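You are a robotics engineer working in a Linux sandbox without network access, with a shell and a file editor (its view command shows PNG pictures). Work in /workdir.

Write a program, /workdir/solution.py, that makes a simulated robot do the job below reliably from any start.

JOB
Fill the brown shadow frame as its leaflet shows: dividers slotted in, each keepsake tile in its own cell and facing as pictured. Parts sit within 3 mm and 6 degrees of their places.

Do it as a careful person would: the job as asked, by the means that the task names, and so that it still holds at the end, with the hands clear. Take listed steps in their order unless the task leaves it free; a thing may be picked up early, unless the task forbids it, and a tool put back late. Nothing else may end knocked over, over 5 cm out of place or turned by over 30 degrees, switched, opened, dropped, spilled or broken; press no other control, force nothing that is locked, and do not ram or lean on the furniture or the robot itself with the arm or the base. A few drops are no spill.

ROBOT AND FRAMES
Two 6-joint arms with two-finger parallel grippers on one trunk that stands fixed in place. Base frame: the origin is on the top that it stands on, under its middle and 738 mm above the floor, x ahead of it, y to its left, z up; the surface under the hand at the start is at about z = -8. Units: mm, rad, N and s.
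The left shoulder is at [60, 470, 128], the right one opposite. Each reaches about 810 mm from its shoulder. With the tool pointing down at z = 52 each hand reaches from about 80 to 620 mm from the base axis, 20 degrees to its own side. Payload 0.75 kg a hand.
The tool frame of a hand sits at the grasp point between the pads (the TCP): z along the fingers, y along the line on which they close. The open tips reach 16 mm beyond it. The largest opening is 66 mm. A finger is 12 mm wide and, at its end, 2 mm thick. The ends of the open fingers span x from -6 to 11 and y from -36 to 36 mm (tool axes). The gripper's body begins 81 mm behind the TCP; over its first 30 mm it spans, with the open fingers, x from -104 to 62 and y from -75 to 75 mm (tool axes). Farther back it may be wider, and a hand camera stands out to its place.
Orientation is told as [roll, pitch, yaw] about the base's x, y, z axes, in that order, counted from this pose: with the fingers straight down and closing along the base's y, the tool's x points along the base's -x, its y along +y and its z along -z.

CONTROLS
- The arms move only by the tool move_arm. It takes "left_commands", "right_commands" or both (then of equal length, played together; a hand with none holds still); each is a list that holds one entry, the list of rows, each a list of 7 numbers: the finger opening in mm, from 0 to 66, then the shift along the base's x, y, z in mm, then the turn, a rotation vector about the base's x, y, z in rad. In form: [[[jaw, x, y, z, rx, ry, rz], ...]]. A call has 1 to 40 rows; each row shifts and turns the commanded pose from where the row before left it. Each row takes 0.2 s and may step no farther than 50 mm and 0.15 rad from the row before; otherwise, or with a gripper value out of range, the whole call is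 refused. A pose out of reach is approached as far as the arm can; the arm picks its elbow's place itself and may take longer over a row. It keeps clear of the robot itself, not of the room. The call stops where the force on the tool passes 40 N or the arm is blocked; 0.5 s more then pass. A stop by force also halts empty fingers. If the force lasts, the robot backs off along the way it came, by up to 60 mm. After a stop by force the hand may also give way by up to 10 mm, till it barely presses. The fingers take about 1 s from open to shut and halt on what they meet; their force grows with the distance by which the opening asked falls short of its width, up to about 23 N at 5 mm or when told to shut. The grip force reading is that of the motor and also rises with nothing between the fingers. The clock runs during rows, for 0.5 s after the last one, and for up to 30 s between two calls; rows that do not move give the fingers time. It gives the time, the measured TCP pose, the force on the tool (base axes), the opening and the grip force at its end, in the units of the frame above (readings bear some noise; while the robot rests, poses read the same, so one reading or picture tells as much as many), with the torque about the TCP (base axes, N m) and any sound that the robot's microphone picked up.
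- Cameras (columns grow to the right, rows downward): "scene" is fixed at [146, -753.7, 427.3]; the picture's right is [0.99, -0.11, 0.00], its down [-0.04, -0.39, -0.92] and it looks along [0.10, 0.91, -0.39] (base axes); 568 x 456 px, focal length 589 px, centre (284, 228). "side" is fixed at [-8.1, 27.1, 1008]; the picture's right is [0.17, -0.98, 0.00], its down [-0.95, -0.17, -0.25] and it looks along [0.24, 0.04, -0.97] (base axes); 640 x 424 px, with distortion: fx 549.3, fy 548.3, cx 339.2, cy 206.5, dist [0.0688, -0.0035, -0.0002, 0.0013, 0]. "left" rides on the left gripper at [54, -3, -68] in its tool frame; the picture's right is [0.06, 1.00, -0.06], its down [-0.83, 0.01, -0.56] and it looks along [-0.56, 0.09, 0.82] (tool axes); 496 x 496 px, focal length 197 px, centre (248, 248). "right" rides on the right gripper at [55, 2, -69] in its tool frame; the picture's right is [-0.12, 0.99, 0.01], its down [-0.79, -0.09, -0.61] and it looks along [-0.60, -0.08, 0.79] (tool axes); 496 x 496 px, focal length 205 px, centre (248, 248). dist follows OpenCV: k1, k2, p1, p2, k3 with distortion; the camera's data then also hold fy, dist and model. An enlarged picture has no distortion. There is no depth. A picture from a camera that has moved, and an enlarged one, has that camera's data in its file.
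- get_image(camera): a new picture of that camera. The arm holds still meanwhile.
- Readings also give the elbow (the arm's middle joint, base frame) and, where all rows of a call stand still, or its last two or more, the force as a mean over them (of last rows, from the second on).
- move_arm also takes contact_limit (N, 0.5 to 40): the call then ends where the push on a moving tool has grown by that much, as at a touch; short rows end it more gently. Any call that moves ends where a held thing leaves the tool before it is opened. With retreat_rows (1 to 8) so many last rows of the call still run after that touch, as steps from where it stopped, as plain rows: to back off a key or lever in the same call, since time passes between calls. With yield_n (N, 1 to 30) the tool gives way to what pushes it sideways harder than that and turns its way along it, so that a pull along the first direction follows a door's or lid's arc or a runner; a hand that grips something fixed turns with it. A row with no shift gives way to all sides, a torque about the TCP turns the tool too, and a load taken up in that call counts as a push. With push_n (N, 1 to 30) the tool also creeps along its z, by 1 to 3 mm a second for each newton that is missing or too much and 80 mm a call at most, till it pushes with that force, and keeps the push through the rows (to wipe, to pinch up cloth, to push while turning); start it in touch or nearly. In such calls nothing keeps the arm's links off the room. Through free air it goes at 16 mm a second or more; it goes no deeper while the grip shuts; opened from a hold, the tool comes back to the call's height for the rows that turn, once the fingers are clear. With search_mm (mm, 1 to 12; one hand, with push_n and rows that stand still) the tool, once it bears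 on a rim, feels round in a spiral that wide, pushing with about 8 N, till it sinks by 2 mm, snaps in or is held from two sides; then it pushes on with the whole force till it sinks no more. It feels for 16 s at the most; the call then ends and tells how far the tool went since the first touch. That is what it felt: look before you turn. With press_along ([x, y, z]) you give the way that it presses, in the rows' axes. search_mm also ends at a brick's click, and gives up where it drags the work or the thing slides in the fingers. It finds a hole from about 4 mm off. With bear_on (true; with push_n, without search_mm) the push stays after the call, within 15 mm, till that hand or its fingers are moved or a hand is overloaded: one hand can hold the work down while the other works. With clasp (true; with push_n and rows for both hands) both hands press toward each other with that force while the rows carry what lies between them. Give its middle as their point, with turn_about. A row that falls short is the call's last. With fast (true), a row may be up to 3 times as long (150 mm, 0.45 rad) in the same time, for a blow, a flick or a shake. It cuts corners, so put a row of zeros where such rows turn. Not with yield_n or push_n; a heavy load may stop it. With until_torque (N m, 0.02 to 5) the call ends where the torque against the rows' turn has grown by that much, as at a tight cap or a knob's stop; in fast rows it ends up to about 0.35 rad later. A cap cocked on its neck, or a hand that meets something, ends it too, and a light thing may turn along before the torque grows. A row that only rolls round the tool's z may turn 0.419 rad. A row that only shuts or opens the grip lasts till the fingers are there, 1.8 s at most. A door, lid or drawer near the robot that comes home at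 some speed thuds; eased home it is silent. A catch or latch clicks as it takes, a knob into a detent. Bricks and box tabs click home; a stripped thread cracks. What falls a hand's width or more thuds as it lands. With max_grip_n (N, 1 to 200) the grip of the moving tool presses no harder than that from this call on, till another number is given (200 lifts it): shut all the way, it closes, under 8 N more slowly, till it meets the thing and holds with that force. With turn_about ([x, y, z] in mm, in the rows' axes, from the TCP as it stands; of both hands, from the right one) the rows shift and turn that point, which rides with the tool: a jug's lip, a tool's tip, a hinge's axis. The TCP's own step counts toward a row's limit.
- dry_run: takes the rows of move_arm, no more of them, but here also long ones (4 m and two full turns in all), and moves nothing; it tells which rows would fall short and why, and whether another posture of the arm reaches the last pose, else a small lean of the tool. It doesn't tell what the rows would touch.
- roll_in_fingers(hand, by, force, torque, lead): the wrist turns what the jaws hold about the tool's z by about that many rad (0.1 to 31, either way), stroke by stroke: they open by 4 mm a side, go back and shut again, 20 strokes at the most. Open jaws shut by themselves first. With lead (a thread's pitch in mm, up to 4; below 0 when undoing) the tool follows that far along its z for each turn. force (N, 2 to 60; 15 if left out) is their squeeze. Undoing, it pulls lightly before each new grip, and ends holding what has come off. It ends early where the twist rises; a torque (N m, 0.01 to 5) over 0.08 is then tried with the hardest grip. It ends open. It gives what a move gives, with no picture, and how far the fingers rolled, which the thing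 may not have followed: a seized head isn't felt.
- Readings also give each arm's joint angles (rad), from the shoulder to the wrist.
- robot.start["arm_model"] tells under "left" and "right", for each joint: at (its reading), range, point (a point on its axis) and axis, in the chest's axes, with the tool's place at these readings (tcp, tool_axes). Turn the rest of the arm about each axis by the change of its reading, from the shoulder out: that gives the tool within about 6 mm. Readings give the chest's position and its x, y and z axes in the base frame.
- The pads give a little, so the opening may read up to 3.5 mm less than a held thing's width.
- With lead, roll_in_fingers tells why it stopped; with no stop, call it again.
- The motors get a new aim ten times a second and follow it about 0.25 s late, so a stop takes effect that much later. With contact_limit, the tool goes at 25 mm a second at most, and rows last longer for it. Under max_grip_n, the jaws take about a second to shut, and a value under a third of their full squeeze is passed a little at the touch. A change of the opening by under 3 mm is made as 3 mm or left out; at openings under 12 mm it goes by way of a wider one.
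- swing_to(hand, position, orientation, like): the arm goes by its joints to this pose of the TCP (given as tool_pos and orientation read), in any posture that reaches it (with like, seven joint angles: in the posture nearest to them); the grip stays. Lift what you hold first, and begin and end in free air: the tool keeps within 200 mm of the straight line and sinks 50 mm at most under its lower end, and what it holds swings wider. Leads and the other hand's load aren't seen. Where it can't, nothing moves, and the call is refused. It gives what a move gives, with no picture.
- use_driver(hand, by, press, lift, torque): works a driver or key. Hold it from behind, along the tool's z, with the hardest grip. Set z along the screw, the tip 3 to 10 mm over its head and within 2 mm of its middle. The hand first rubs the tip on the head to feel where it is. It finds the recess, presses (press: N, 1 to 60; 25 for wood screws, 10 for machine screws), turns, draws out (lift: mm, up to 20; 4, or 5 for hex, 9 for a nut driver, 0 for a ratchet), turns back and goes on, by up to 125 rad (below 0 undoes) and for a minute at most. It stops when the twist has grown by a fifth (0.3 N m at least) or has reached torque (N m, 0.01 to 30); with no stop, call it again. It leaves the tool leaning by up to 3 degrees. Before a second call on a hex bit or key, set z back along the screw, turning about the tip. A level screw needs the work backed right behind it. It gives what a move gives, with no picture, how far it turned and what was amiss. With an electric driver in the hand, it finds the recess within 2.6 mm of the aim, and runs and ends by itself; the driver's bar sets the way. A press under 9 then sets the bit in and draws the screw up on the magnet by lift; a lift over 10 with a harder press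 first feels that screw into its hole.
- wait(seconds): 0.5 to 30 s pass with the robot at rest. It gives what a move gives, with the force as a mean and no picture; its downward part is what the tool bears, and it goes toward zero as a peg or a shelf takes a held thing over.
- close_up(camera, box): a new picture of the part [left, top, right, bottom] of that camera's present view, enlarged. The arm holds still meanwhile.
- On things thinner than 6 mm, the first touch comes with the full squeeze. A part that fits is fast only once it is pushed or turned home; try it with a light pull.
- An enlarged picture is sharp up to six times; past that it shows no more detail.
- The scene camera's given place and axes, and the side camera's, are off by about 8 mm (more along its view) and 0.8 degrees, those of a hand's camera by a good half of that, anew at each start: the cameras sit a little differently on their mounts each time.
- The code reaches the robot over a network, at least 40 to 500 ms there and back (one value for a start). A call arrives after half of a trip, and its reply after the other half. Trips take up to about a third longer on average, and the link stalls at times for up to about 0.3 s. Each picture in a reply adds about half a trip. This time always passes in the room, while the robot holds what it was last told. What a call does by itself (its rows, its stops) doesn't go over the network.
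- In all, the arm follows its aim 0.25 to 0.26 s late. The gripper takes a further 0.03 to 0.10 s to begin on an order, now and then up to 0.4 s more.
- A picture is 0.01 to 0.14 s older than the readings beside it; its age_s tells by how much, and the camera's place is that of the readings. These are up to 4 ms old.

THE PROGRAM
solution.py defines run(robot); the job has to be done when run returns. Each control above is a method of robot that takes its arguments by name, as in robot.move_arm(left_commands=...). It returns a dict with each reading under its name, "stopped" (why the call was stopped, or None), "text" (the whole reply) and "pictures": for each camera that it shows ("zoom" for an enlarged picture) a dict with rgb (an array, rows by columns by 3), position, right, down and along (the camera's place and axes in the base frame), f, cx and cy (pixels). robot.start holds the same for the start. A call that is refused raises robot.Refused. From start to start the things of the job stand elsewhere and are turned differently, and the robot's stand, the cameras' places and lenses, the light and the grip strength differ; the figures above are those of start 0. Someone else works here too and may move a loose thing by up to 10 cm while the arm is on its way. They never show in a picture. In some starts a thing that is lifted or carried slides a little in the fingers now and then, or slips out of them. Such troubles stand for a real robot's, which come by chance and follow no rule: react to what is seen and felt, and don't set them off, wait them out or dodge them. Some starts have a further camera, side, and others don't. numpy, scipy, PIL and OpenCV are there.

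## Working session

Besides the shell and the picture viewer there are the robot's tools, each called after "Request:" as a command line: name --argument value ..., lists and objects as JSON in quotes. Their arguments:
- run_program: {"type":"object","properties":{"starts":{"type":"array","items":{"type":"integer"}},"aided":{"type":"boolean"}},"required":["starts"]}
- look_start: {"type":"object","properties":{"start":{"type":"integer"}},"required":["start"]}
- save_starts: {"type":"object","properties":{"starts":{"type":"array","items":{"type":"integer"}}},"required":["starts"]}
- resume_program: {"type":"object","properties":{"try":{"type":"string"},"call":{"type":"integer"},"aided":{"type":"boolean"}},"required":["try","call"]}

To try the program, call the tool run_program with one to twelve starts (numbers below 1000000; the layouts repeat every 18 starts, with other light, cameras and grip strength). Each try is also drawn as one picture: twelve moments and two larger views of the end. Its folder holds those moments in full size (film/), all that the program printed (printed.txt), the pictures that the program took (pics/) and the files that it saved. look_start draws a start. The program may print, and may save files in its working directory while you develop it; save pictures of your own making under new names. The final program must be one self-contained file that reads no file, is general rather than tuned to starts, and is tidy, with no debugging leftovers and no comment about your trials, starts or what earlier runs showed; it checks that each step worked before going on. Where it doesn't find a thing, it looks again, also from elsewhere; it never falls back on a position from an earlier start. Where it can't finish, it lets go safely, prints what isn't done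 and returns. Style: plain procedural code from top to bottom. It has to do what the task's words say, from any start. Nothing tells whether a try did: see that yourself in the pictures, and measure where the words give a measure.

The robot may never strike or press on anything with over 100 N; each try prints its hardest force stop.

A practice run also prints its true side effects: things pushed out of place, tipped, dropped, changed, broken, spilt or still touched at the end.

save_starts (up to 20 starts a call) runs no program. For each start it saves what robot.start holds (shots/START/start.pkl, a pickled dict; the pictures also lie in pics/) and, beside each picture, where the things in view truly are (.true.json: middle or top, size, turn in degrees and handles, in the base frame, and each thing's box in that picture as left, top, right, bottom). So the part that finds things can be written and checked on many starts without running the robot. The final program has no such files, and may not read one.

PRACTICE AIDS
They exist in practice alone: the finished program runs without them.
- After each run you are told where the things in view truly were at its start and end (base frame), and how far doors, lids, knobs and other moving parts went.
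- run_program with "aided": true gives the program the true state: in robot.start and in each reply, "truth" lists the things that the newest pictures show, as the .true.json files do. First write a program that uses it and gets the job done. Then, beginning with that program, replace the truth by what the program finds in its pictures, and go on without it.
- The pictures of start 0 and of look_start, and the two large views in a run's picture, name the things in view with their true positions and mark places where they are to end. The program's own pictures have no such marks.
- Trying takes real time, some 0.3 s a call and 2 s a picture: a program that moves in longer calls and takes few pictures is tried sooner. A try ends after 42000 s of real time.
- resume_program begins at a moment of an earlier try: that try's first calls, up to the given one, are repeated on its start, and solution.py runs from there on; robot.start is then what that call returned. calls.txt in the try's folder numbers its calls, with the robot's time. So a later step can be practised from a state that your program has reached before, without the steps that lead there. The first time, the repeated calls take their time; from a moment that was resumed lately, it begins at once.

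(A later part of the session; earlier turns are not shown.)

```bash
cd /workdir; cat runs/*_start36/log.txt; df -h . | tail -1
```

```text
cal left 15 0.99 1018 [-16.12   9.31  -5.83   0.02   0.03  -0.02]
cal left 16 0.98 1018 [ 4.98 -3.5   1.73 -0.    0.   -0.  ]
cal left 17 0.97 997 [-0.84  1.   -1.81 -0.    0.   -0.  ]
cal left 18 0.97 995 [-0.41  0.09 -0.71 -0.    0.   -0.  ]
cal left 19 0.99 1012 [ 0.55 -0.18  0.22 -0.   -0.    0.  ]
cal left 20 0.99 1026 [-0.06  0.37 -0.46  0.   -0.   -0.  ]
cal left 21 0.89 977 [ 0.05  0.01 -0.95 -0.   -0.    0.  ]
cal left 22 0.93 922 [ 0.22 -0.24 -0.93 -0.   -0.    0.  ]
fingers 23 0.8163265306122449 [-0.18 -0.12 -0.52] [ 0.13 -0.02  0.75]
cal right 24 0.99 979 [-26.86  18.55   4.71   0.05   0.03  -0.03]
cal right 25 0.98 933 [ 3.37  0.99 -0.1   0.   -0.    0.  ]
cal right 26 1.0 866 [-1.01  0.66 -1.55 -0.    0.02 -0.  ]
cal right 27 0.97 990 [-0.96  0.21  0.19  0.    0.   -0.  ]
cal right 28 0.99 939 [-0.18  0.92  0.13  0.    0.01  0.  ]
cal right 29 0.98 909 [-0.59 -0.27 -0.06 -0.    0.01 -0.  ]
cal right 30 0.97 818 [-0.61  0.27 -0.2  -0.    0.    0.  ]
cal right 31 0.98 888 [ 0.13  1.22  0.21 -0.01 -0.   -0.  ]
fingers 32 0.8064516129032258 [-0.   -0.09  0.02] [-0.08 -0.04 -0.48]
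calibrated [0.55 1.24 0.52 0.84 1.18 1.37 0.99 1.4  1.76 2.97 1.56 1.28 2.7  1.38 0.89 2.03] [ 232.21 -115.5    -8.23] 128.94980738279688 185.15356200311382 [array([ 0.89,  0.27, -0.39, -0.75, -1.72, -0.42]), array([ 0.38,  0.51, -0.32, -2.97,  1.12, -1.45])]
/dev/vda        252G  1.9G   80G   3% /
```

```bash
cd /workdir && ls && cat src/10_geometry.py src/20_arm.py
```

```text
build.py
dev
m.py
mont.py
pics
runs
shots
solution.py
src
start0
tr.py
v
"""Fill the shadow frame as its leaflet shows.

The hand cameras find the frame, and each arm is calibrated on it. The leaflet is read, then the long dividers, the
short dividers and the tiles go in. Every part is measured by fitting a model of its edges to pictures: before it is
gripped, in the fingers, over its seat and after it is let go. Units: mm, rad, N.
"""
import itertools

import cv2
import numpy as np
from scipy.optimize import least_squares
from scipy.spatial.transform import Rotation

# ---------------------------------------------------------------- geometry

DOWN = np.diag([-1.0, 1.0, -1.0])
inv = np.linalg.inv
norm = np.linalg.norm


def rot(vector):
    return cv2.Rodrigues(np.asarray(vector, float))[0]


def rotvec(matrix):
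    return Rotation.from_matrix(matrix).as_rotvec()


def pose(turn, place):
    result = np.eye(4)
    result[:3, :3] = turn
    result[:3, 3] = place
    return result


def shift(x, y, z):
    return pose(np.eye(3), (x, y, z))


def spin(x, y, z):
    return pose(rot((x, y, z)), (0, 0, 0))


def apply(transform, points):
    return np.asarray(points, float) @ transform[:3, :3].T + transform[:3, 3]


def difference(goal, now):
    """The shift and the turn that lead from one pose to another."""
    return np.r_[goal[:3, 3] - now[:3, 3], rotvec(goal[:3, :3] @ now[:3, :3].T)]


def nudged(transform, step, pivot):
    turn = rot(step[3:6])
    return pose(turn, pivot - turn @ pivot + step[:3]) @ transform


def yaw_of(transform):
    return np.arctan2(transform[1, 0], transform[0, 0])


def lean_of(transform):
    return np.arccos(np.clip(transform[2, 2], -1, 1))


def wrapped(angle):
    return (angle + np.pi) % (2 * np.pi) - np.pi


def unit(vector):
    return vector / (norm(vector, axis=-1, keepdims=True) + 1e-12)


def grid(*axes):
    return np.array(list(itertools.product(*axes)), float)


def pointing_down(x, y, z, yaw):
    return pose(rot((0, 0, yaw)) @ DOWN, (x, y, z))
# ---------------------------------------------------------------- arms

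JOINTS = [0, 1, 3, 4, 5, 6]
OPEN = 66.0
SLACK = np.array([0.004, 0.011, 0.008, 0.003, 0.003, 0.006])
STEP_NOISE = np.array([0.0006, 0.0007, 0.0013, 0.0013, 0.002, 0.0015])


def camera_pose(picture):
    axes = np.c_[picture["right"], picture["down"], picture["along"]]
    return pose(Rotation.from_matrix(axes).as_matrix(), picture["position"])


def make_arm(robot, name):
    """All that is known of one arm. "q" are its joints as read, "aim" as commanded; read plus "offset" is true."""
    start = robot.start
    model = start["arm_model"][name]
    chest = pose(Rotation.from_matrix(np.transpose(start["chest axes"])).as_matrix(), start["chest position"])
    home = chest @ pose(Rotation.from_matrix(np.transpose(model["tool_axes"])).as_matrix(), model["tcp"])
    lens = start["pictures"].get(name) or robot.get_image(camera=name)["pictures"][name]
    arm = dict(robot=robot, name=name, side=1 if name == "left" else -1, home=home, lens=lens,
               zero=np.array(model["at"])[JOINTS], range=np.array(model["range"])[JOINTS],
               points=apply(chest, model["point"])[JOINTS], axes=unit(np.array(model["axis"])[JOINTS] @ chest[:3, :3].T),
               told_mount=inv(home) @ camera_pose(lens), offset=np.zeros(6), jaw=OPEN, load=None,
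               lead=np.c_[np.zeros(6), SLACK], lead_doubt=np.array([np.diag([1e-4, (s / 2) ** 2]) for s in SLACK]))
    arm["mount"] = arm["told_mount"]
    take_reading(arm, start)
    arm["aim"] = arm["q"]
    return arm


def forward(arm, q):
    """The tool's pose at these joint angles, and its Jacobian."""
    chain = np.eye(4)
    points, axes = np.zeros((2, 6, 3))
    for j, (point, axis) in enumerate(zip(arm["points"], arm["axes"])):
        points[j], axes[j] = apply(chain, point), chain[:3, :3] @ axis
        turn = rot(axis * (q[j] - arm["zero"][j]))
        chain = chain @ pose(turn, point - turn @ point)
    tool = chain @ arm["home"]
    return tool, np.c_[np.cross(axes, tool[:3, 3] - points), axes].T


def inverse(arm, goal, q):
    for _ in range(25):
        tool, jacobian = forward(arm, q)
        step = np.linalg.lstsq(jacobian, difference(goal, tool), rcond=None)[0]
        q = q + step * min(1, 0.4 / (np.abs(step).max() + 1e-12))
        if np.abs(step).max() < 1e-6:
            break
    return q


def joints_for(arm, goal):
    """The read joint angles that truly bring the tool to a pose, or None where that is not comfortably in reach."""
    out = apply(goal, (0, 0, -200)) - arm["points"][1]
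    q = np.array([np.arctan2(out[1], out[0]) * arm["axes"][0, 2], 0.1, 1.6, 0.0, 1.44, 0.0])
    q[5] = wrapped(yaw_of(goal) - yaw_of(forward(arm, q)[0])) * np.sign(forward(arm, q)[1][5, 5])
    q = wrapped(inverse(arm, goal, q))
    reached = np.abs(difference(goal, forward(arm, q)[0])).max() < 1e-3 and q[2] > 0.5 and q[4] > 0.2
    q = q - arm["offset"]
    inside = np.all(q > arm["range"][:, 0] + 0.1) and np.all(q < arm["range"][:, 1] - 0.1)
    return q if reached and inside else None


def tool_pose(arm):
    return forward(arm, arm["q"] + arm["offset"])[0]


def take_reading(arm, reply):
    name = arm["name"]
    turn = Rotation.from_euler("xyz", reply[name + "_orientation"]).as_matrix() @ DOWN
    arm["q"] = inverse(arm, pose(turn, reply[name + "_tool_pos"]), np.array(reply[name + "_joint angles"])[JOINTS])
    arm["opening"] = reply[name + "_opening"]
    arm["force"] = np.array(reply[name + "_force"])


def rows_through(arm, aims):
    poses = [forward(arm, q)[0] for q in [arm["aim"]] + list(aims)]
    return [[float(arm["jaw"])] + difference(b, a).tolist() for a, b in zip(poses, poses[1:])]


def send(arm, aims, **options):
    """Command a list of joint angles. Tells whether all of them were played."""
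    for first in range(0, len(aims), 40):
        part = aims[first:first + 40]
        reply = arm["robot"].move_arm(**{arm["name"] + "_commands": [rows_through(arm, part)]}, **options)
        take_reading(arm, reply)
        arm["aim"] = part[-1]
        if reply["stopped"] or np.abs(arm["aim"] - arm["q"]).max() > 0.15:
            print("The", arm["name"], "arm stopped:", reply["stopped"])
            log(reply["text"][:400])  # DEV
            arm["aim"] = arm["q"] + arm["lead"][:, 0]
            arm["lead_doubt"][:, 0, 0] += 4e-4
            return False
    return True


def learn_lead(arm, ways, noise):
    """A sliding joint trails its aim by a sag plus or minus a slack: a Kalman filter follows both."""
    for j in np.flatnonzero(ways):
        row = np.array([1.0, ways[j]])
        doubt = arm["lead_doubt"][j]
        gain = doubt @ row / (row @ doubt @ row + noise[j] ** 2)
        arm["lead"][j] += gain * (arm["aim"][j] - arm["q"][j] - row @ arm["lead"][j])
        arm["lead_doubt"][j] = doubt - np.outer(gain, row @ doubt) + np.diag([STEP_NOISE[j] ** 2, 2e-8])
    arm["lead"][:, 1] = np.clip(arm["lead"][:, 1], 0.001, 0.04)


def line_of_joints(arm, q_from, q_to, pace):
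    """Joint angles, one set a row, that carry the tool along a straight line and ease in and out."""
    a, b = (forward(arm, q + arm["offset"])[0] for q in (q_from, q_to))
    marks = [forward(arm, q)[0] for q in np.linspace(q_from, q_to, 9)]
    turn = 8 * max(norm(difference(v, u)[3:]) for u, v in zip(marks, marks[1:]))
    speeds = np.r_[0.4, np.ones(int(max(norm(b[:3, 3] - a[:3, 3]) / pace, turn / 0.12))), 0.6, 0.3, 0.1]
    line = []
    for part in np.cumsum(speeds) / speeds.sum():
        q = q_from + (q_to - q_from) * part + arm["offset"]
        goal = pose(forward(arm, q)[0][:3, :3], a[:3, 3] + (b[:3, 3] - a[:3, 3]) * part)
        line.append(inverse(arm, goal, q) - arm["offset"])
    return line


def glide(arm, goal, pace=30, free=True):
    """Move straight to a pose. With free, the way is known to be clear, and what the joints trail by is learnt."""
    q_to = joints_for(arm, goal)
    if q_to is None:
        return False
    line = np.array([arm["q"]] + line_of_joints(arm, arm["q"], q_to, pace))
    ways = np.clip((line[1:] - line[np.maximum(np.arange(len(line) - 1) - 3, 0)]) / 0.004, -1, 1)
    aims = list(line[1:] + arm["lead"][:, 0] + ways * arm["lead"][:, 1])
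    done = send(arm, aims + aims[-1:] * 2)
    arm["lead_doubt"][:, 0, 0] += min(0.015, 0.05 * np.abs(line[-1] - line[0]).max()) ** 2
    if done and free:
        learn_lead(arm, np.trunc(ways[-1]), np.full(6, 0.005))
    return done


def miss_of(arm, goal, point, weights):
    """How far a point that rides with the tool is from its goal, weighted along the tool's axes, and its Jacobian."""
    tool, jacobian = forward(arm, arm["q"] + arm["offset"])
    jacobian[:3] += np.cross(jacobian[3:].T, tool[:3, :3] @ point).T
    scale = np.diag(weights) @ np.kron(np.eye(2), tool[:3, :3].T)
    return scale @ difference(goal @ shift(*point), tool @ shift(*point)), scale @ jacobian


def step_joints(arm, step, free=True):
    """Turn some joints by a little; the others get an aim in the middle of their slack, so that they stay."""
    before, ways = arm["q"], np.sign(step)
    aim = before + step + arm["lead"][:, 0] + ways * arm["lead"][:, 1]
    count = int(np.abs(aim - arm["aim"]).max() / 0.015) + 2
    done = send(arm, list(np.linspace(arm["aim"], aim, count + 1)[1:]))
    went = arm["q"] - before
    STEPS.append((arm["name"], before, step, aim, arm["q"], arm["lead"].copy()))  # DEV
    if done and free:
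        learn_lead(arm, np.where(np.abs(went) > 0.002, np.sign(went), ways), 2 * STEP_NOISE)
    return done


def best_step(miss, jacobian):
    """Every joint that moves adds scatter: choose the set of joints that leaves the least expected miss."""
    scatter = (norm(jacobian, axis=0) * STEP_NOISE) ** 2
    options = []
    for used in grid(*[(0, 1)] * 6)[1:].astype(bool):
        step = np.zeros(6)
        part = jacobian[:, used]
        step[used] = np.linalg.solve(part.T @ part + np.diag(0.004 * (part ** 2).sum(0)), part.T @ miss)
        options.append((norm(miss - jacobian @ step) ** 2 + scatter[used].sum(), step))
    return min(options, key=lambda option: option[0])[1]


def settle(arm, goal, within, point=(0, 0, 10), weights=(1, 1, 1, 30, 30, 40), tries=12):
    """Work the tool onto a nearby pose in free air, against the joints' friction."""
    for n in range(tries):
        miss, jacobian = miss_of(arm, goal, point, weights)
        if norm(miss) < within:
            break
        if not step_joints(arm, best_step(miss, jacobian)):
            break
    STAT.append((within, n, norm(miss)))  # DEV
    return norm(miss_of(arm, goal, point, weights)[0]) < within


def set_jaw(arm, opening, **options):
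    arm["jaw"] = float(np.clip(opening, 0, OPEN))
    return send(arm, [arm["aim"]] * 2, **options)
```

```bash
cd /workdir && cat src/30_shapes.py src/40_vision.py
```

```text
# ---------------------------------------------------------------- shapes
# A shape is a list of prisms. Sizes are those of a kit whose frame is 184 mm long; the kit's scale is measured.

TABLE, WALNUT, LINING, BIRCH, OAK = (135, 152, 162), (135, 92, 62), (205, 188, 150), (225, 212, 185), (170, 130, 80)
FINGER, PAPER = (22, 28, 32), (225, 225, 215)


def rectangle(x0, x1, y0, y1):
    return np.array([[x0, y0], [x1, y0], [x1, y1], [x0, y1]], float)


def arc(x, y, radius, first=0.0, last=2 * np.pi, count=20):
    angles = np.linspace(first, last, count, endpoint=False)
    return np.c_[x + radius * np.cos(angles), y + radius * np.sin(angles)]


def prism(loops, low, high, cap, side=None, frame=np.eye(4), pitch=1.5):
    """Outlines drawn out along z. "edges" holds points on its edges, each with the edge's direction."""
    start, end, before = (np.vstack([np.roll(loop, k, 0) for loop in loops]) for k in (0, -1, 1))
    sharp = (unit(end - start) * unit(start - before)).sum(1) < 0.7
    lines = [(np.r_[a, z], np.r_[b, z]) for a, b in zip(start, end) for z in (low, high) if z == high or high - low > 1]
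    lines += [(np.r_[a, low], np.r_[a, high]) for a in start[sharp] if high - low > 1]
    edges = []
    for a, b in lines:
        count = max(2, int(norm(b - a) / pitch + 0.37))
        edges += [np.r_[a + (b - a) * (k + 0.5) / count, unit(b - a)] for k in range(count)]
    return {"from": start, "to": end, "z": (low, high), "cap": cap, "side": side or cap, "frame": frame,
            "edges": np.c_[apply(frame, np.array(edges)[:, :3]), np.array(edges)[:, 3:] @ frame[:3, :3].T]}


FILM = 1e-5
ON_EDGE = spin(np.pi / 2, 0, 0)
HALF_TURN = spin(0, 0, np.pi)
RIM, FLOOR, GROOVE_X, GROOVE_Y = 26.6, 5.1, 28.5, 22.5
HALF_LENGTH, DIVIDER_HEIGHT, STAND_HEIGHT = {"long": 86.4, "short": 68.4}, 21.9, 8.0
BASE_HEIGHT = 12.0
BASE_COLOURS = {"spool": (55, 135, 120), "heart": (70, 120, 50), "truck": (185, 145, 30), "star": (42, 68, 118),
                "photo": (200, 130, 125)}
TILE_HEIGHTS = {"spool": 41.0, "heart": 34.0, "truck": 35.5, "star": 34.0, "photo": 34.0}


def frame_shape():
    x, y, steps = 84.2, 66.2, ((-2.2, 0), (-2.2, 2.8), (2.2, 2.8), (2.2, 0))
    half = [(-x, -y)] + [(g + a, -y - b) for g in (-GROOVE_X, GROOVE_X) for a, b in steps]
    half += [(x, -y)] + [(x + b, g + a) for g in (-GROOVE_Y, GROOVE_Y) for a, b in steps]
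    inside = np.vstack([half, np.negative(half)])
    return [prism([rectangle(-91.85, 91.85, -73.87, 73.87), inside], 0, RIM, WALNUT, pitch=2.0),
            prism([inside], FLOOR, FLOOR + FILM, LINING, pitch=2.0)]


def divider_shape(kind):
    """A long divider is notched from above, a short one from below."""
    end, notch, top = HALF_LENGTH[kind], GROOVE_X if kind == "long" else GROOVE_Y, DIVIDER_HEIGHT
    steps = ((2.1, top), (2.1, top / 2), (-2.1, top / 2), (-2.1, top))
    outline = np.array([(-end, top), (-end, 0), (end, 0), (end, top)] + [(g + a, z) for g in (notch, -notch) for a, z in steps])
    return [prism([outline if kind == "long" else outline * (1, -1) + (0, top)], -1.5, 1.5, BIRCH, frame=ON_EDGE)]


def stand_shape():
    blocks = [rectangle(x - 8, x + 8, y + k - 3.3, y + k + 3.3) for x, y, k in grid((-55, 55), (-60, -20, 20, 60), (-5.5, 5.5))]
    return [prism([rectangle(-70, 70, -80, 80)], 0, STAND_HEIGHT, OAK), prism(blocks, STAND_HEIGHT, 16, OAK, pitch=5.0)]


def tile_shape(kind):
    low, top = BASE_HEIGHT, TILE_HEIGHTS[kind]
    shape = [prism([rectangle(-26.2, 26.2, -20.2, 20.2)], 0, low, BASE_COLOURS[kind])]
    if kind == "spool":
        shape += [prism([arc(0, 0, 11)], z, z + 3.2, (200, 160, 120)) for z in (low, top - 3.2)]
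        shape += [prism([arc(0, 0, 9.9)], low + 3.2, top - 3.2, (140, 45, 50))]
    elif kind == "heart":
        lobe = arc(7.5, 5.8, 7.85, -0.8, 3.0, 11)
        shape += [prism([np.vstack([(0, -12.4), lobe, (0, 7.3), lobe[::-1] * (-1, 1)])], low, top, (185, 60, 60))]
    elif kind == "star":
        points = arc(0, 0, 1, 0.5 * np.pi, 2.5 * np.pi, 10) * np.array([16.4, 9.75] * 5)[:, None]
        shape += [prism([points - (0, 1.45)], low, top, (205, 165, 60))]
    elif kind == "photo":
        shape += [prism([rectangle(-16.85, 16.85, -12.85, 12.85)], low, top, (215, 215, 210), (190, 145, 105)),
                  prism([rectangle(-15.7, 15.7, -11.7, 11.7)], top, top + FILM, (80, 80, 80))]
    else:
        shape += [prism([rectangle(-21.8, 21.8, -8.65, 8.65)], 17, 26.6, (50, 65, 100)),
                  prism([rectangle(-9.7, 6.8, -8.65, 8.65)], 26.6, top, (50, 65, 100)),
                  prism([rectangle(8.9, 20.4, -7.2, 7.2)], 26.6, 26.6 + FILM, (40, 40, 42)),
                  prism([arc(x, low + 5.9, 5.9, count=10) for x in (-13.6, 13.6)], -9.6, 9.6, (30, 30, 30), frame=ON_EDGE)]
    return shape


PAD_X, TIP_Z = 3.7, 16.0


def finger_points(opening, side, back):
    """A finger's inner front, outer front and inner rear corner, so far back from its tip, in the tool's frame."""
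    inner, front = opening / 2 - 0.1 + 0.1 * back, PAD_X + 5 + 0.195 * back
    return np.array([(front, side * inner, TIP_Z - back), (front, side * (inner + 1.7 + 0.34 * back), TIP_Z - back),
                     (PAD_X - 5 - 0.365 * back, side * inner, TIP_Z - back)])


def fingers_shape(opening):
    shape = []
    for side, other in itertools.product((-1, 1), (1, 2)):
        tip, root = finger_points(opening, side, 0), finger_points(opening, side, 30)
        u, v = unit(tip[other] - tip[0]), unit(root[0] - tip[0])
        face = pose(np.c_[u, v, np.cross(u, v)], tip[0])
        outline = apply(inv(face), [tip[0], tip[other], root[other], root[0]])[:, :2]
        shape.append(prism([outline], 0, FILM, FINGER, frame=face, pitch=1.0))
    return shape


SHAPES = {"frame": frame_shape(), "stand": stand_shape(), **{kind: divider_shape(kind) for kind in HALF_LENGTH},
          **{kind: tile_shape(kind) for kind in BASE_COLOURS}}


def make_thing(kind, where, scale):
    return dict(kind=kind, shape=SHAPES[kind], pose=where, scale=scale)
# ---------------------------------------------------------------- pictures and model fitting
# A view is a picture with its camera's pose; a thing is a shape with a pose and a scale.


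def make_view(picture, camera):
    rgb = np.asarray(picture["rgb"], np.float32)
    return dict(f=picture["f"], centre=np.array([picture["cx"], picture["cy"]]) - 0.5, pose=camera,
                image=cv2.GaussianBlur(rgb, (0, 0), 0.8), clear=np.ones(rgb.shape[:2], np.uint8))


def pixels(view, points):
    local = apply(inv(view["pose"]), points)
    return view["centre"] + view["f"] * local[..., :2] / np.maximum(local[..., 2:], 1.0)


def rays(view, uv):
    local = np.concatenate([(uv - view["centre"]) / view["f"], np.ones_like(uv[..., :1])], -1)
    return unit(local @ view["pose"][:3, :3].T)


def sample(image, uv, border=cv2.BORDER_REPLICATE):
    return cv2.remap(image, np.clip(uv, -9, 9999).astype(np.float32), None, cv2.INTER_LINEAR, borderMode=border)


def is_clear(view, uv):
    """Which of these pixels lie in the picture and are not hidden by the fingers."""
    padded = np.pad(view["clear"][3:-3, 3:-3], 3)
    u, v = (np.clip(uv[..., k], 0, padded.shape[1 - k] - 1).round().astype(int) for k in (0, 1))
    return padded[v, u] > 0


def tones(rgb):
    """Brightness and two opponent colours on a log scale: differences don't change with exposure or colour cast."""
    r, g, b = np.moveaxis(np.log(np.asarray(rgb, np.float32) + 25), -1, 0)
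    return np.stack([(r + g + b) / 6, (r - b) * 0.707, (2 * g - r - b) * 0.408], -1)


def plane_picture(view, plane, xs, ys):
    """What the view shows on a grid in a plane (rows follow ys), and where that is visible."""
    x, y = np.meshgrid(xs, ys)
    uv = pixels(view, apply(plane, np.stack([x, y, 0 * x], -1)))
    return sample(view["image"], uv), is_clear(view, uv)


def placement(thing):
    return thing["pose"] @ np.diag([thing["scale"]] * 3 + [1])


def corners(thing):
    points = [apply(p["frame"], np.c_[p["from"], np.full(len(p["from"]), z)]) for p in thing["shape"] for z in p["z"]]
    return apply(placement(thing), np.vstack(points))


def cast(things, eye, directions):
    """Distance and expected colour along rays from the eye; where no thing is met, the table's colour."""
    depth = np.full(len(directions), np.inf)
    colour = np.tile(np.array(TABLE, float), (len(directions), 1))
    for thing, part in ((thing, part) for thing in things for part in thing["shape"]):
        local = inv(placement(thing) @ part["frame"])
        origin, ways = apply(local, eye), directions @ local[:3, :3].T + 1e-12
        low = (np.r_[part["from"].min(0), part["z"][0]] - origin) / ways
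        high = (np.r_[part["from"].max(0), part["z"][1]] - origin) / ways
        near = np.flatnonzero(np.minimum(low, high).max(1) <= np.maximum(low, high).min(1))
        if not len(near):
            continue
        way, side, start = ways[near], part["to"] - part["from"], part["from"] - origin[:2]
        cross = way[:, :1] * side[:, 1] - way[:, 1:2] * side[:, 0] + 1e-15
        far = (start[:, 0] * side[:, 1] - start[:, 1] * side[:, 0]) / cross
        along = (start[:, 0] * way[:, 1:2] - start[:, 1] * way[:, :1]) / cross
        crossed, z = (along >= 0) & (along < 1), origin[2] + far * way[:, 2:]
        to_side = np.where(crossed & (far > 0) & (z >= part["z"][0]) & (z <= part["z"][1]), far, np.inf)
        to_cap = np.minimum(low[near, 2], high[near, 2])
        on_cap = ((crossed & (far > to_cap[:, None])).sum(1) % 2 == 1) & (to_cap > 0)
        met = side[to_side.argmin(1)]
        normal = np.where(on_cap[:, None], (0, 0, 1), unit(np.c_[met[:, 1], -met[:, 0], np.zeros(len(met))]))
        upward = -np.sign((normal * way).sum(1)) * (normal @ unit(local[:3, 2]))
        shade = np.where(on_cap[:, None], part["cap"], part["side"]) * (0.55 + 0.45 * np.clip(upward, 0, 1))[:, None]
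        distance = np.where(on_cap, to_cap, to_side.min(1))
        first = distance < depth[near]
        depth[near[first]], colour[near[first]] = distance[first], shade[first]
    return depth, colour


def visible_edges(view, thing, others):
    """Points on the thing's edges that the view shows, their normals in the picture and the tone step expected there."""
    edges = np.vstack([part["edges"] for part in thing["shape"]])
    points, ways = apply(placement(thing), edges[:, :3]), edges[:, 3:] @ thing["pose"][:3, :3].T
    eye, uv = view["pose"][:3, 3], pixels(view, points)
    along, distance = pixels(view, points + 0.1 * ways) - uv, norm(points - eye, axis=1)
    kept = np.flatnonzero(is_clear(view, uv) & (norm(along, axis=1) * distance > 0.025 * view["f"]))
    normals = unit(along[kept])[:, ::-1] * (-1, 1)
    beside = np.vstack([uv[kept] + normals * k for k in (-1.2, -0.02, 0.02, 1.2)])
    depth, colour = cast([thing] + list(others), eye, rays(view, beside))
    depth, tone = depth.reshape(4, len(kept)), tones(colour).reshape(4, len(kept), 3)
    steps = np.diff(tone, axis=0)
    sizes = norm(steps, axis=2)
    good = (depth[1:3].max(0) > distance[kept] - 0.3) & (sizes[1] > 0.05) & (sizes[0] + sizes[2] < 0.05)
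    view["kept"] = kept[good]  # DEV
    return points[kept[good]], normals[good], steps[1][good]


def edge_candidates(view, uv, normals, expected, reach):
    """Edges in the picture along each normal: their offsets, and how well each agrees with the expected step."""
    offsets = np.arange(-reach - 2, reach + 3)
    line, across = uv[:, None] + normals[:, None] * offsets[:, None], normals[:, None, ::-1] * (-1, 1)
    rgb = sum(sample(view["image"], line + across * k) for k in (-1.5, 0, 1.5)) / 3
    tone = tones(rgb)
    step = (tone[:, 2:] - tone[:, :-2])[:, 1:-1]
    size = norm(step, axis=2)
    agreement = np.clip((unit(step) * unit(expected)[:, None]).sum(2), 0, 1) ** 2 * size ** 2 / (size ** 2 + 0.05 ** 2)
    slope = norm(rgb[:, 2:] - rgb[:, :-2], axis=2)
    a, b, c = slope[:, :-2], slope[:, 1:-1], slope[:, 2:]
    peak = (b > a) & (b >= c)
    return offsets[2:-2] + peak * 0.5 * (a - c) / np.minimum(a - 2 * b + c, -1e-6), agreement * peak


def edge_terms(view, thing, others, spread):
    """Edge points, how their pixels move per mm, and the candidates found for them."""
    points, normals, expected = visible_edges(view, thing, others)
    if len(points) < 4:
        return None
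    uv = pixels(view, points)
    rates = np.stack([((pixels(view, points + 0.01 * e) - uv) * normals).sum(1) / 0.01 for e in np.eye(3)], 1)
    return (points, rates) + edge_candidates(view, uv, normals, expected, int(3 * spread) + 2)


def fit(views, thing, others, doubt, spread=8.0, axes=None):
    """Move a thing till its edges lie on those in the views.

    doubt says how far it may be off: three shifts and three turns, about the given axes or else its own.
    The result's "score" is the share of its visible edges that were found.
    """
    thing = dict(thing, score=0.0, count=0)
    axes = np.eye(4) if axes is None else inv(thing["pose"]) @ axes
    prior, total = np.diag(1 / np.square(doubt)), np.zeros(6)
    for spread in np.geomspace(spread, 0.8, int(2.5 * np.log(spread)) + 2):
        terms = [term for term in (edge_terms(view, thing, others, spread) for view in views) if term]
        if not terms:
            return dict(thing, score=0.0, count=0)
        points, rates, offsets, agreement = (np.vstack(column) for column in zip(*terms))
        turn, pivot = (thing["pose"] @ axes)[:3, :3], (thing["pose"] @ axes)[:3, 3]
        jacobian, step = np.c_[rates @ turn, np.cross(points - pivot, rates) @ turn], np.zeros(6)
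        for _ in range(8):
            pull = agreement * np.exp(-0.5 * ((offsets - (jacobian @ step)[:, None]) / spread) ** 2)
            found = pull.sum(1)
            aim, weight = (pull * offsets).sum(1) / (found + 1e-9), found / (found + 0.15) / (2 * spread) ** 2
            information = jacobian.T @ (jacobian * weight[:, None]) + prior
            step = np.linalg.solve(information, jacobian.T @ (weight * aim) - prior @ total)
        total += step
        thing.update(pose=nudged(thing["pose"], np.r_[turn @ step[:3], turn @ step[3:]], pivot),
                     score=float(np.mean(found > 0.12)), count=len(found), spread=np.sqrt(np.diag(inv(information))))
    return thing


def match(views, thing, others, motions, width):
    """How well the thing's edges meet steps about width mm wide in the views, after each of several motions."""
    total, count = np.zeros(len(motions)), 0
    for view in views:
        points, normals, expected = visible_edges(view, thing, others)
        points, normals, expected = (a[::len(a) // 250 + 1] for a in (points, normals, expected))
        if len(points) < 4:
            continue
        size = max(1.2, width * view["f"] / norm(points.mean(0) - view["pose"][:3, 3]))
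        tone = tones(cv2.GaussianBlur(view["image"], (0, 0), size / 2))
        uv = pixels(view, points @ np.swapaxes(motions[:, :3, :3], 1, 2) + motions[:, None, :3, 3])
        step = sample(tone, uv + size * normals) - sample(tone, uv - size * normals)
        likeness = (step * unit(expected)).sum(2) / (norm(step, axis=2) + 0.3 * norm(expected, axis=1))
        total += (likeness * np.abs(likeness) * is_clear(view, uv)).sum(1)
        count += len(points)
    return total / max(count, 1)


def search(views, thing, others, reach, turn, width):
    """The thing, shifted and turned over the table to where it matches the views best."""
    centre, radius = thing["pose"][:3, 3], norm(corners(thing) - thing["pose"][:3, 3], axis=1).max()
    xs = np.linspace(-reach, reach, 2 * int(reach / width) + 1)
    turns = np.linspace(-turn, turn, 2 * int(np.ceil(0.6 * turn * radius / width)) + 1)
    motions = np.array([nudged(np.eye(4), np.r_[x, y, 0, 0, 0, a], centre) for x, y, a in grid(xs, xs, turns)])
    return dict(thing, pose=motions[match(views, thing, others, motions, width).argmax()] @ thing["pose"])


def locate(views, thing, others, doubt, reach, turn, axes=None):
    """Fit a thing from where it is expected and from the best place nearby; the better fit counts."""
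    width = max(0.7, reach / 9)
    spread = np.clip(1.5 * width * views[0]["f"] / norm(thing["pose"][:3, 3] - views[0]["pose"][:3, 3]), 3, 14)
    fits = [fit(views, search(views, thing, others, reach, turn, width), others, doubt, spread, axes)]
    if fits[0]["score"] < 0.93:
        fits.append(fit(views, thing, others, doubt, max(spread, 6), axes))
        fits.append(fit(views, search(views, fits[0], others, 6, 0.02, 1.0), others, doubt, 5, axes))
    return max(fits, key=lambda found: found["score"])


def look(arm, points=None, margin=12):
    """A picture from the arm's camera, enlarged round the given points, with the fingers marked as not clear."""
    lens = arm["lens"]
    size = np.array(lens["rgb"].shape[1::-1])
    middle, half = size / 2, size / 2
    if points is not None:
        whole = dict(f=lens["f"], centre=np.array([lens["cx"], lens["cy"]]), pose=tool_pose(arm) @ arm["mount"])
        uv = np.clip(pixels(whole, points), 0, size)
        half = size * np.clip(((np.ptp(uv, axis=0) / 2 + margin) / size).max(), 1 / 12, 0.5)
        middle = np.clip((uv.min(0) + uv.max(0)) / 2, half, size - half)
    box = np.r_[middle - half, middle + half].round().astype(int).tolist()
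    picture = arm["robot"].close_up(camera=arm["name"], box=box)["pictures"]["zoom"]
    arm["q"] = inverse(arm, camera_pose(picture) @ inv(arm["told_mount"]), arm["q"])
    view = dict(make_view(picture, tool_pose(arm) @ arm["mount"]), q=arm["q"], arm=arm["name"])
    for side in (-1, 1):
        blade = np.vstack([finger_points(arm["opening"], side, back) for back in (0, 75)])
        knuckle = grid((-25, 19), side * (arm["opening"] / 2 + np.array([8, 150])), (-60, -29))
        for block in (blade, knuckle):
            hull = cv2.convexHull(pixels(view, apply(tool_pose(arm), block)).astype(np.int32))
            cv2.fillConvexPoly(view["clear"], hull, 0)
            cv2.polylines(view["clear"], [hull], True, 0, int(view["f"] / 60) + 6)
    keep_view(view, picture)  # DEV
    return view


def facing(arm, eye, target, yaw):
    """The tool pose that puts the camera at eye and has the target in the clear part of its picture."""
    turn = rot((0, 0, yaw)) @ DOWN
    now, wanted = turn @ unit(np.array([-0.13, 0, 1])), unit(np.subtract(target, eye))
    turn = rot(unit(np.cross(now, wanted)) * np.arccos(np.clip(now @ wanted, -1, 1))) @ turn
    return pose(turn, eye - turn @ arm["mount"][:3, 3])
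```

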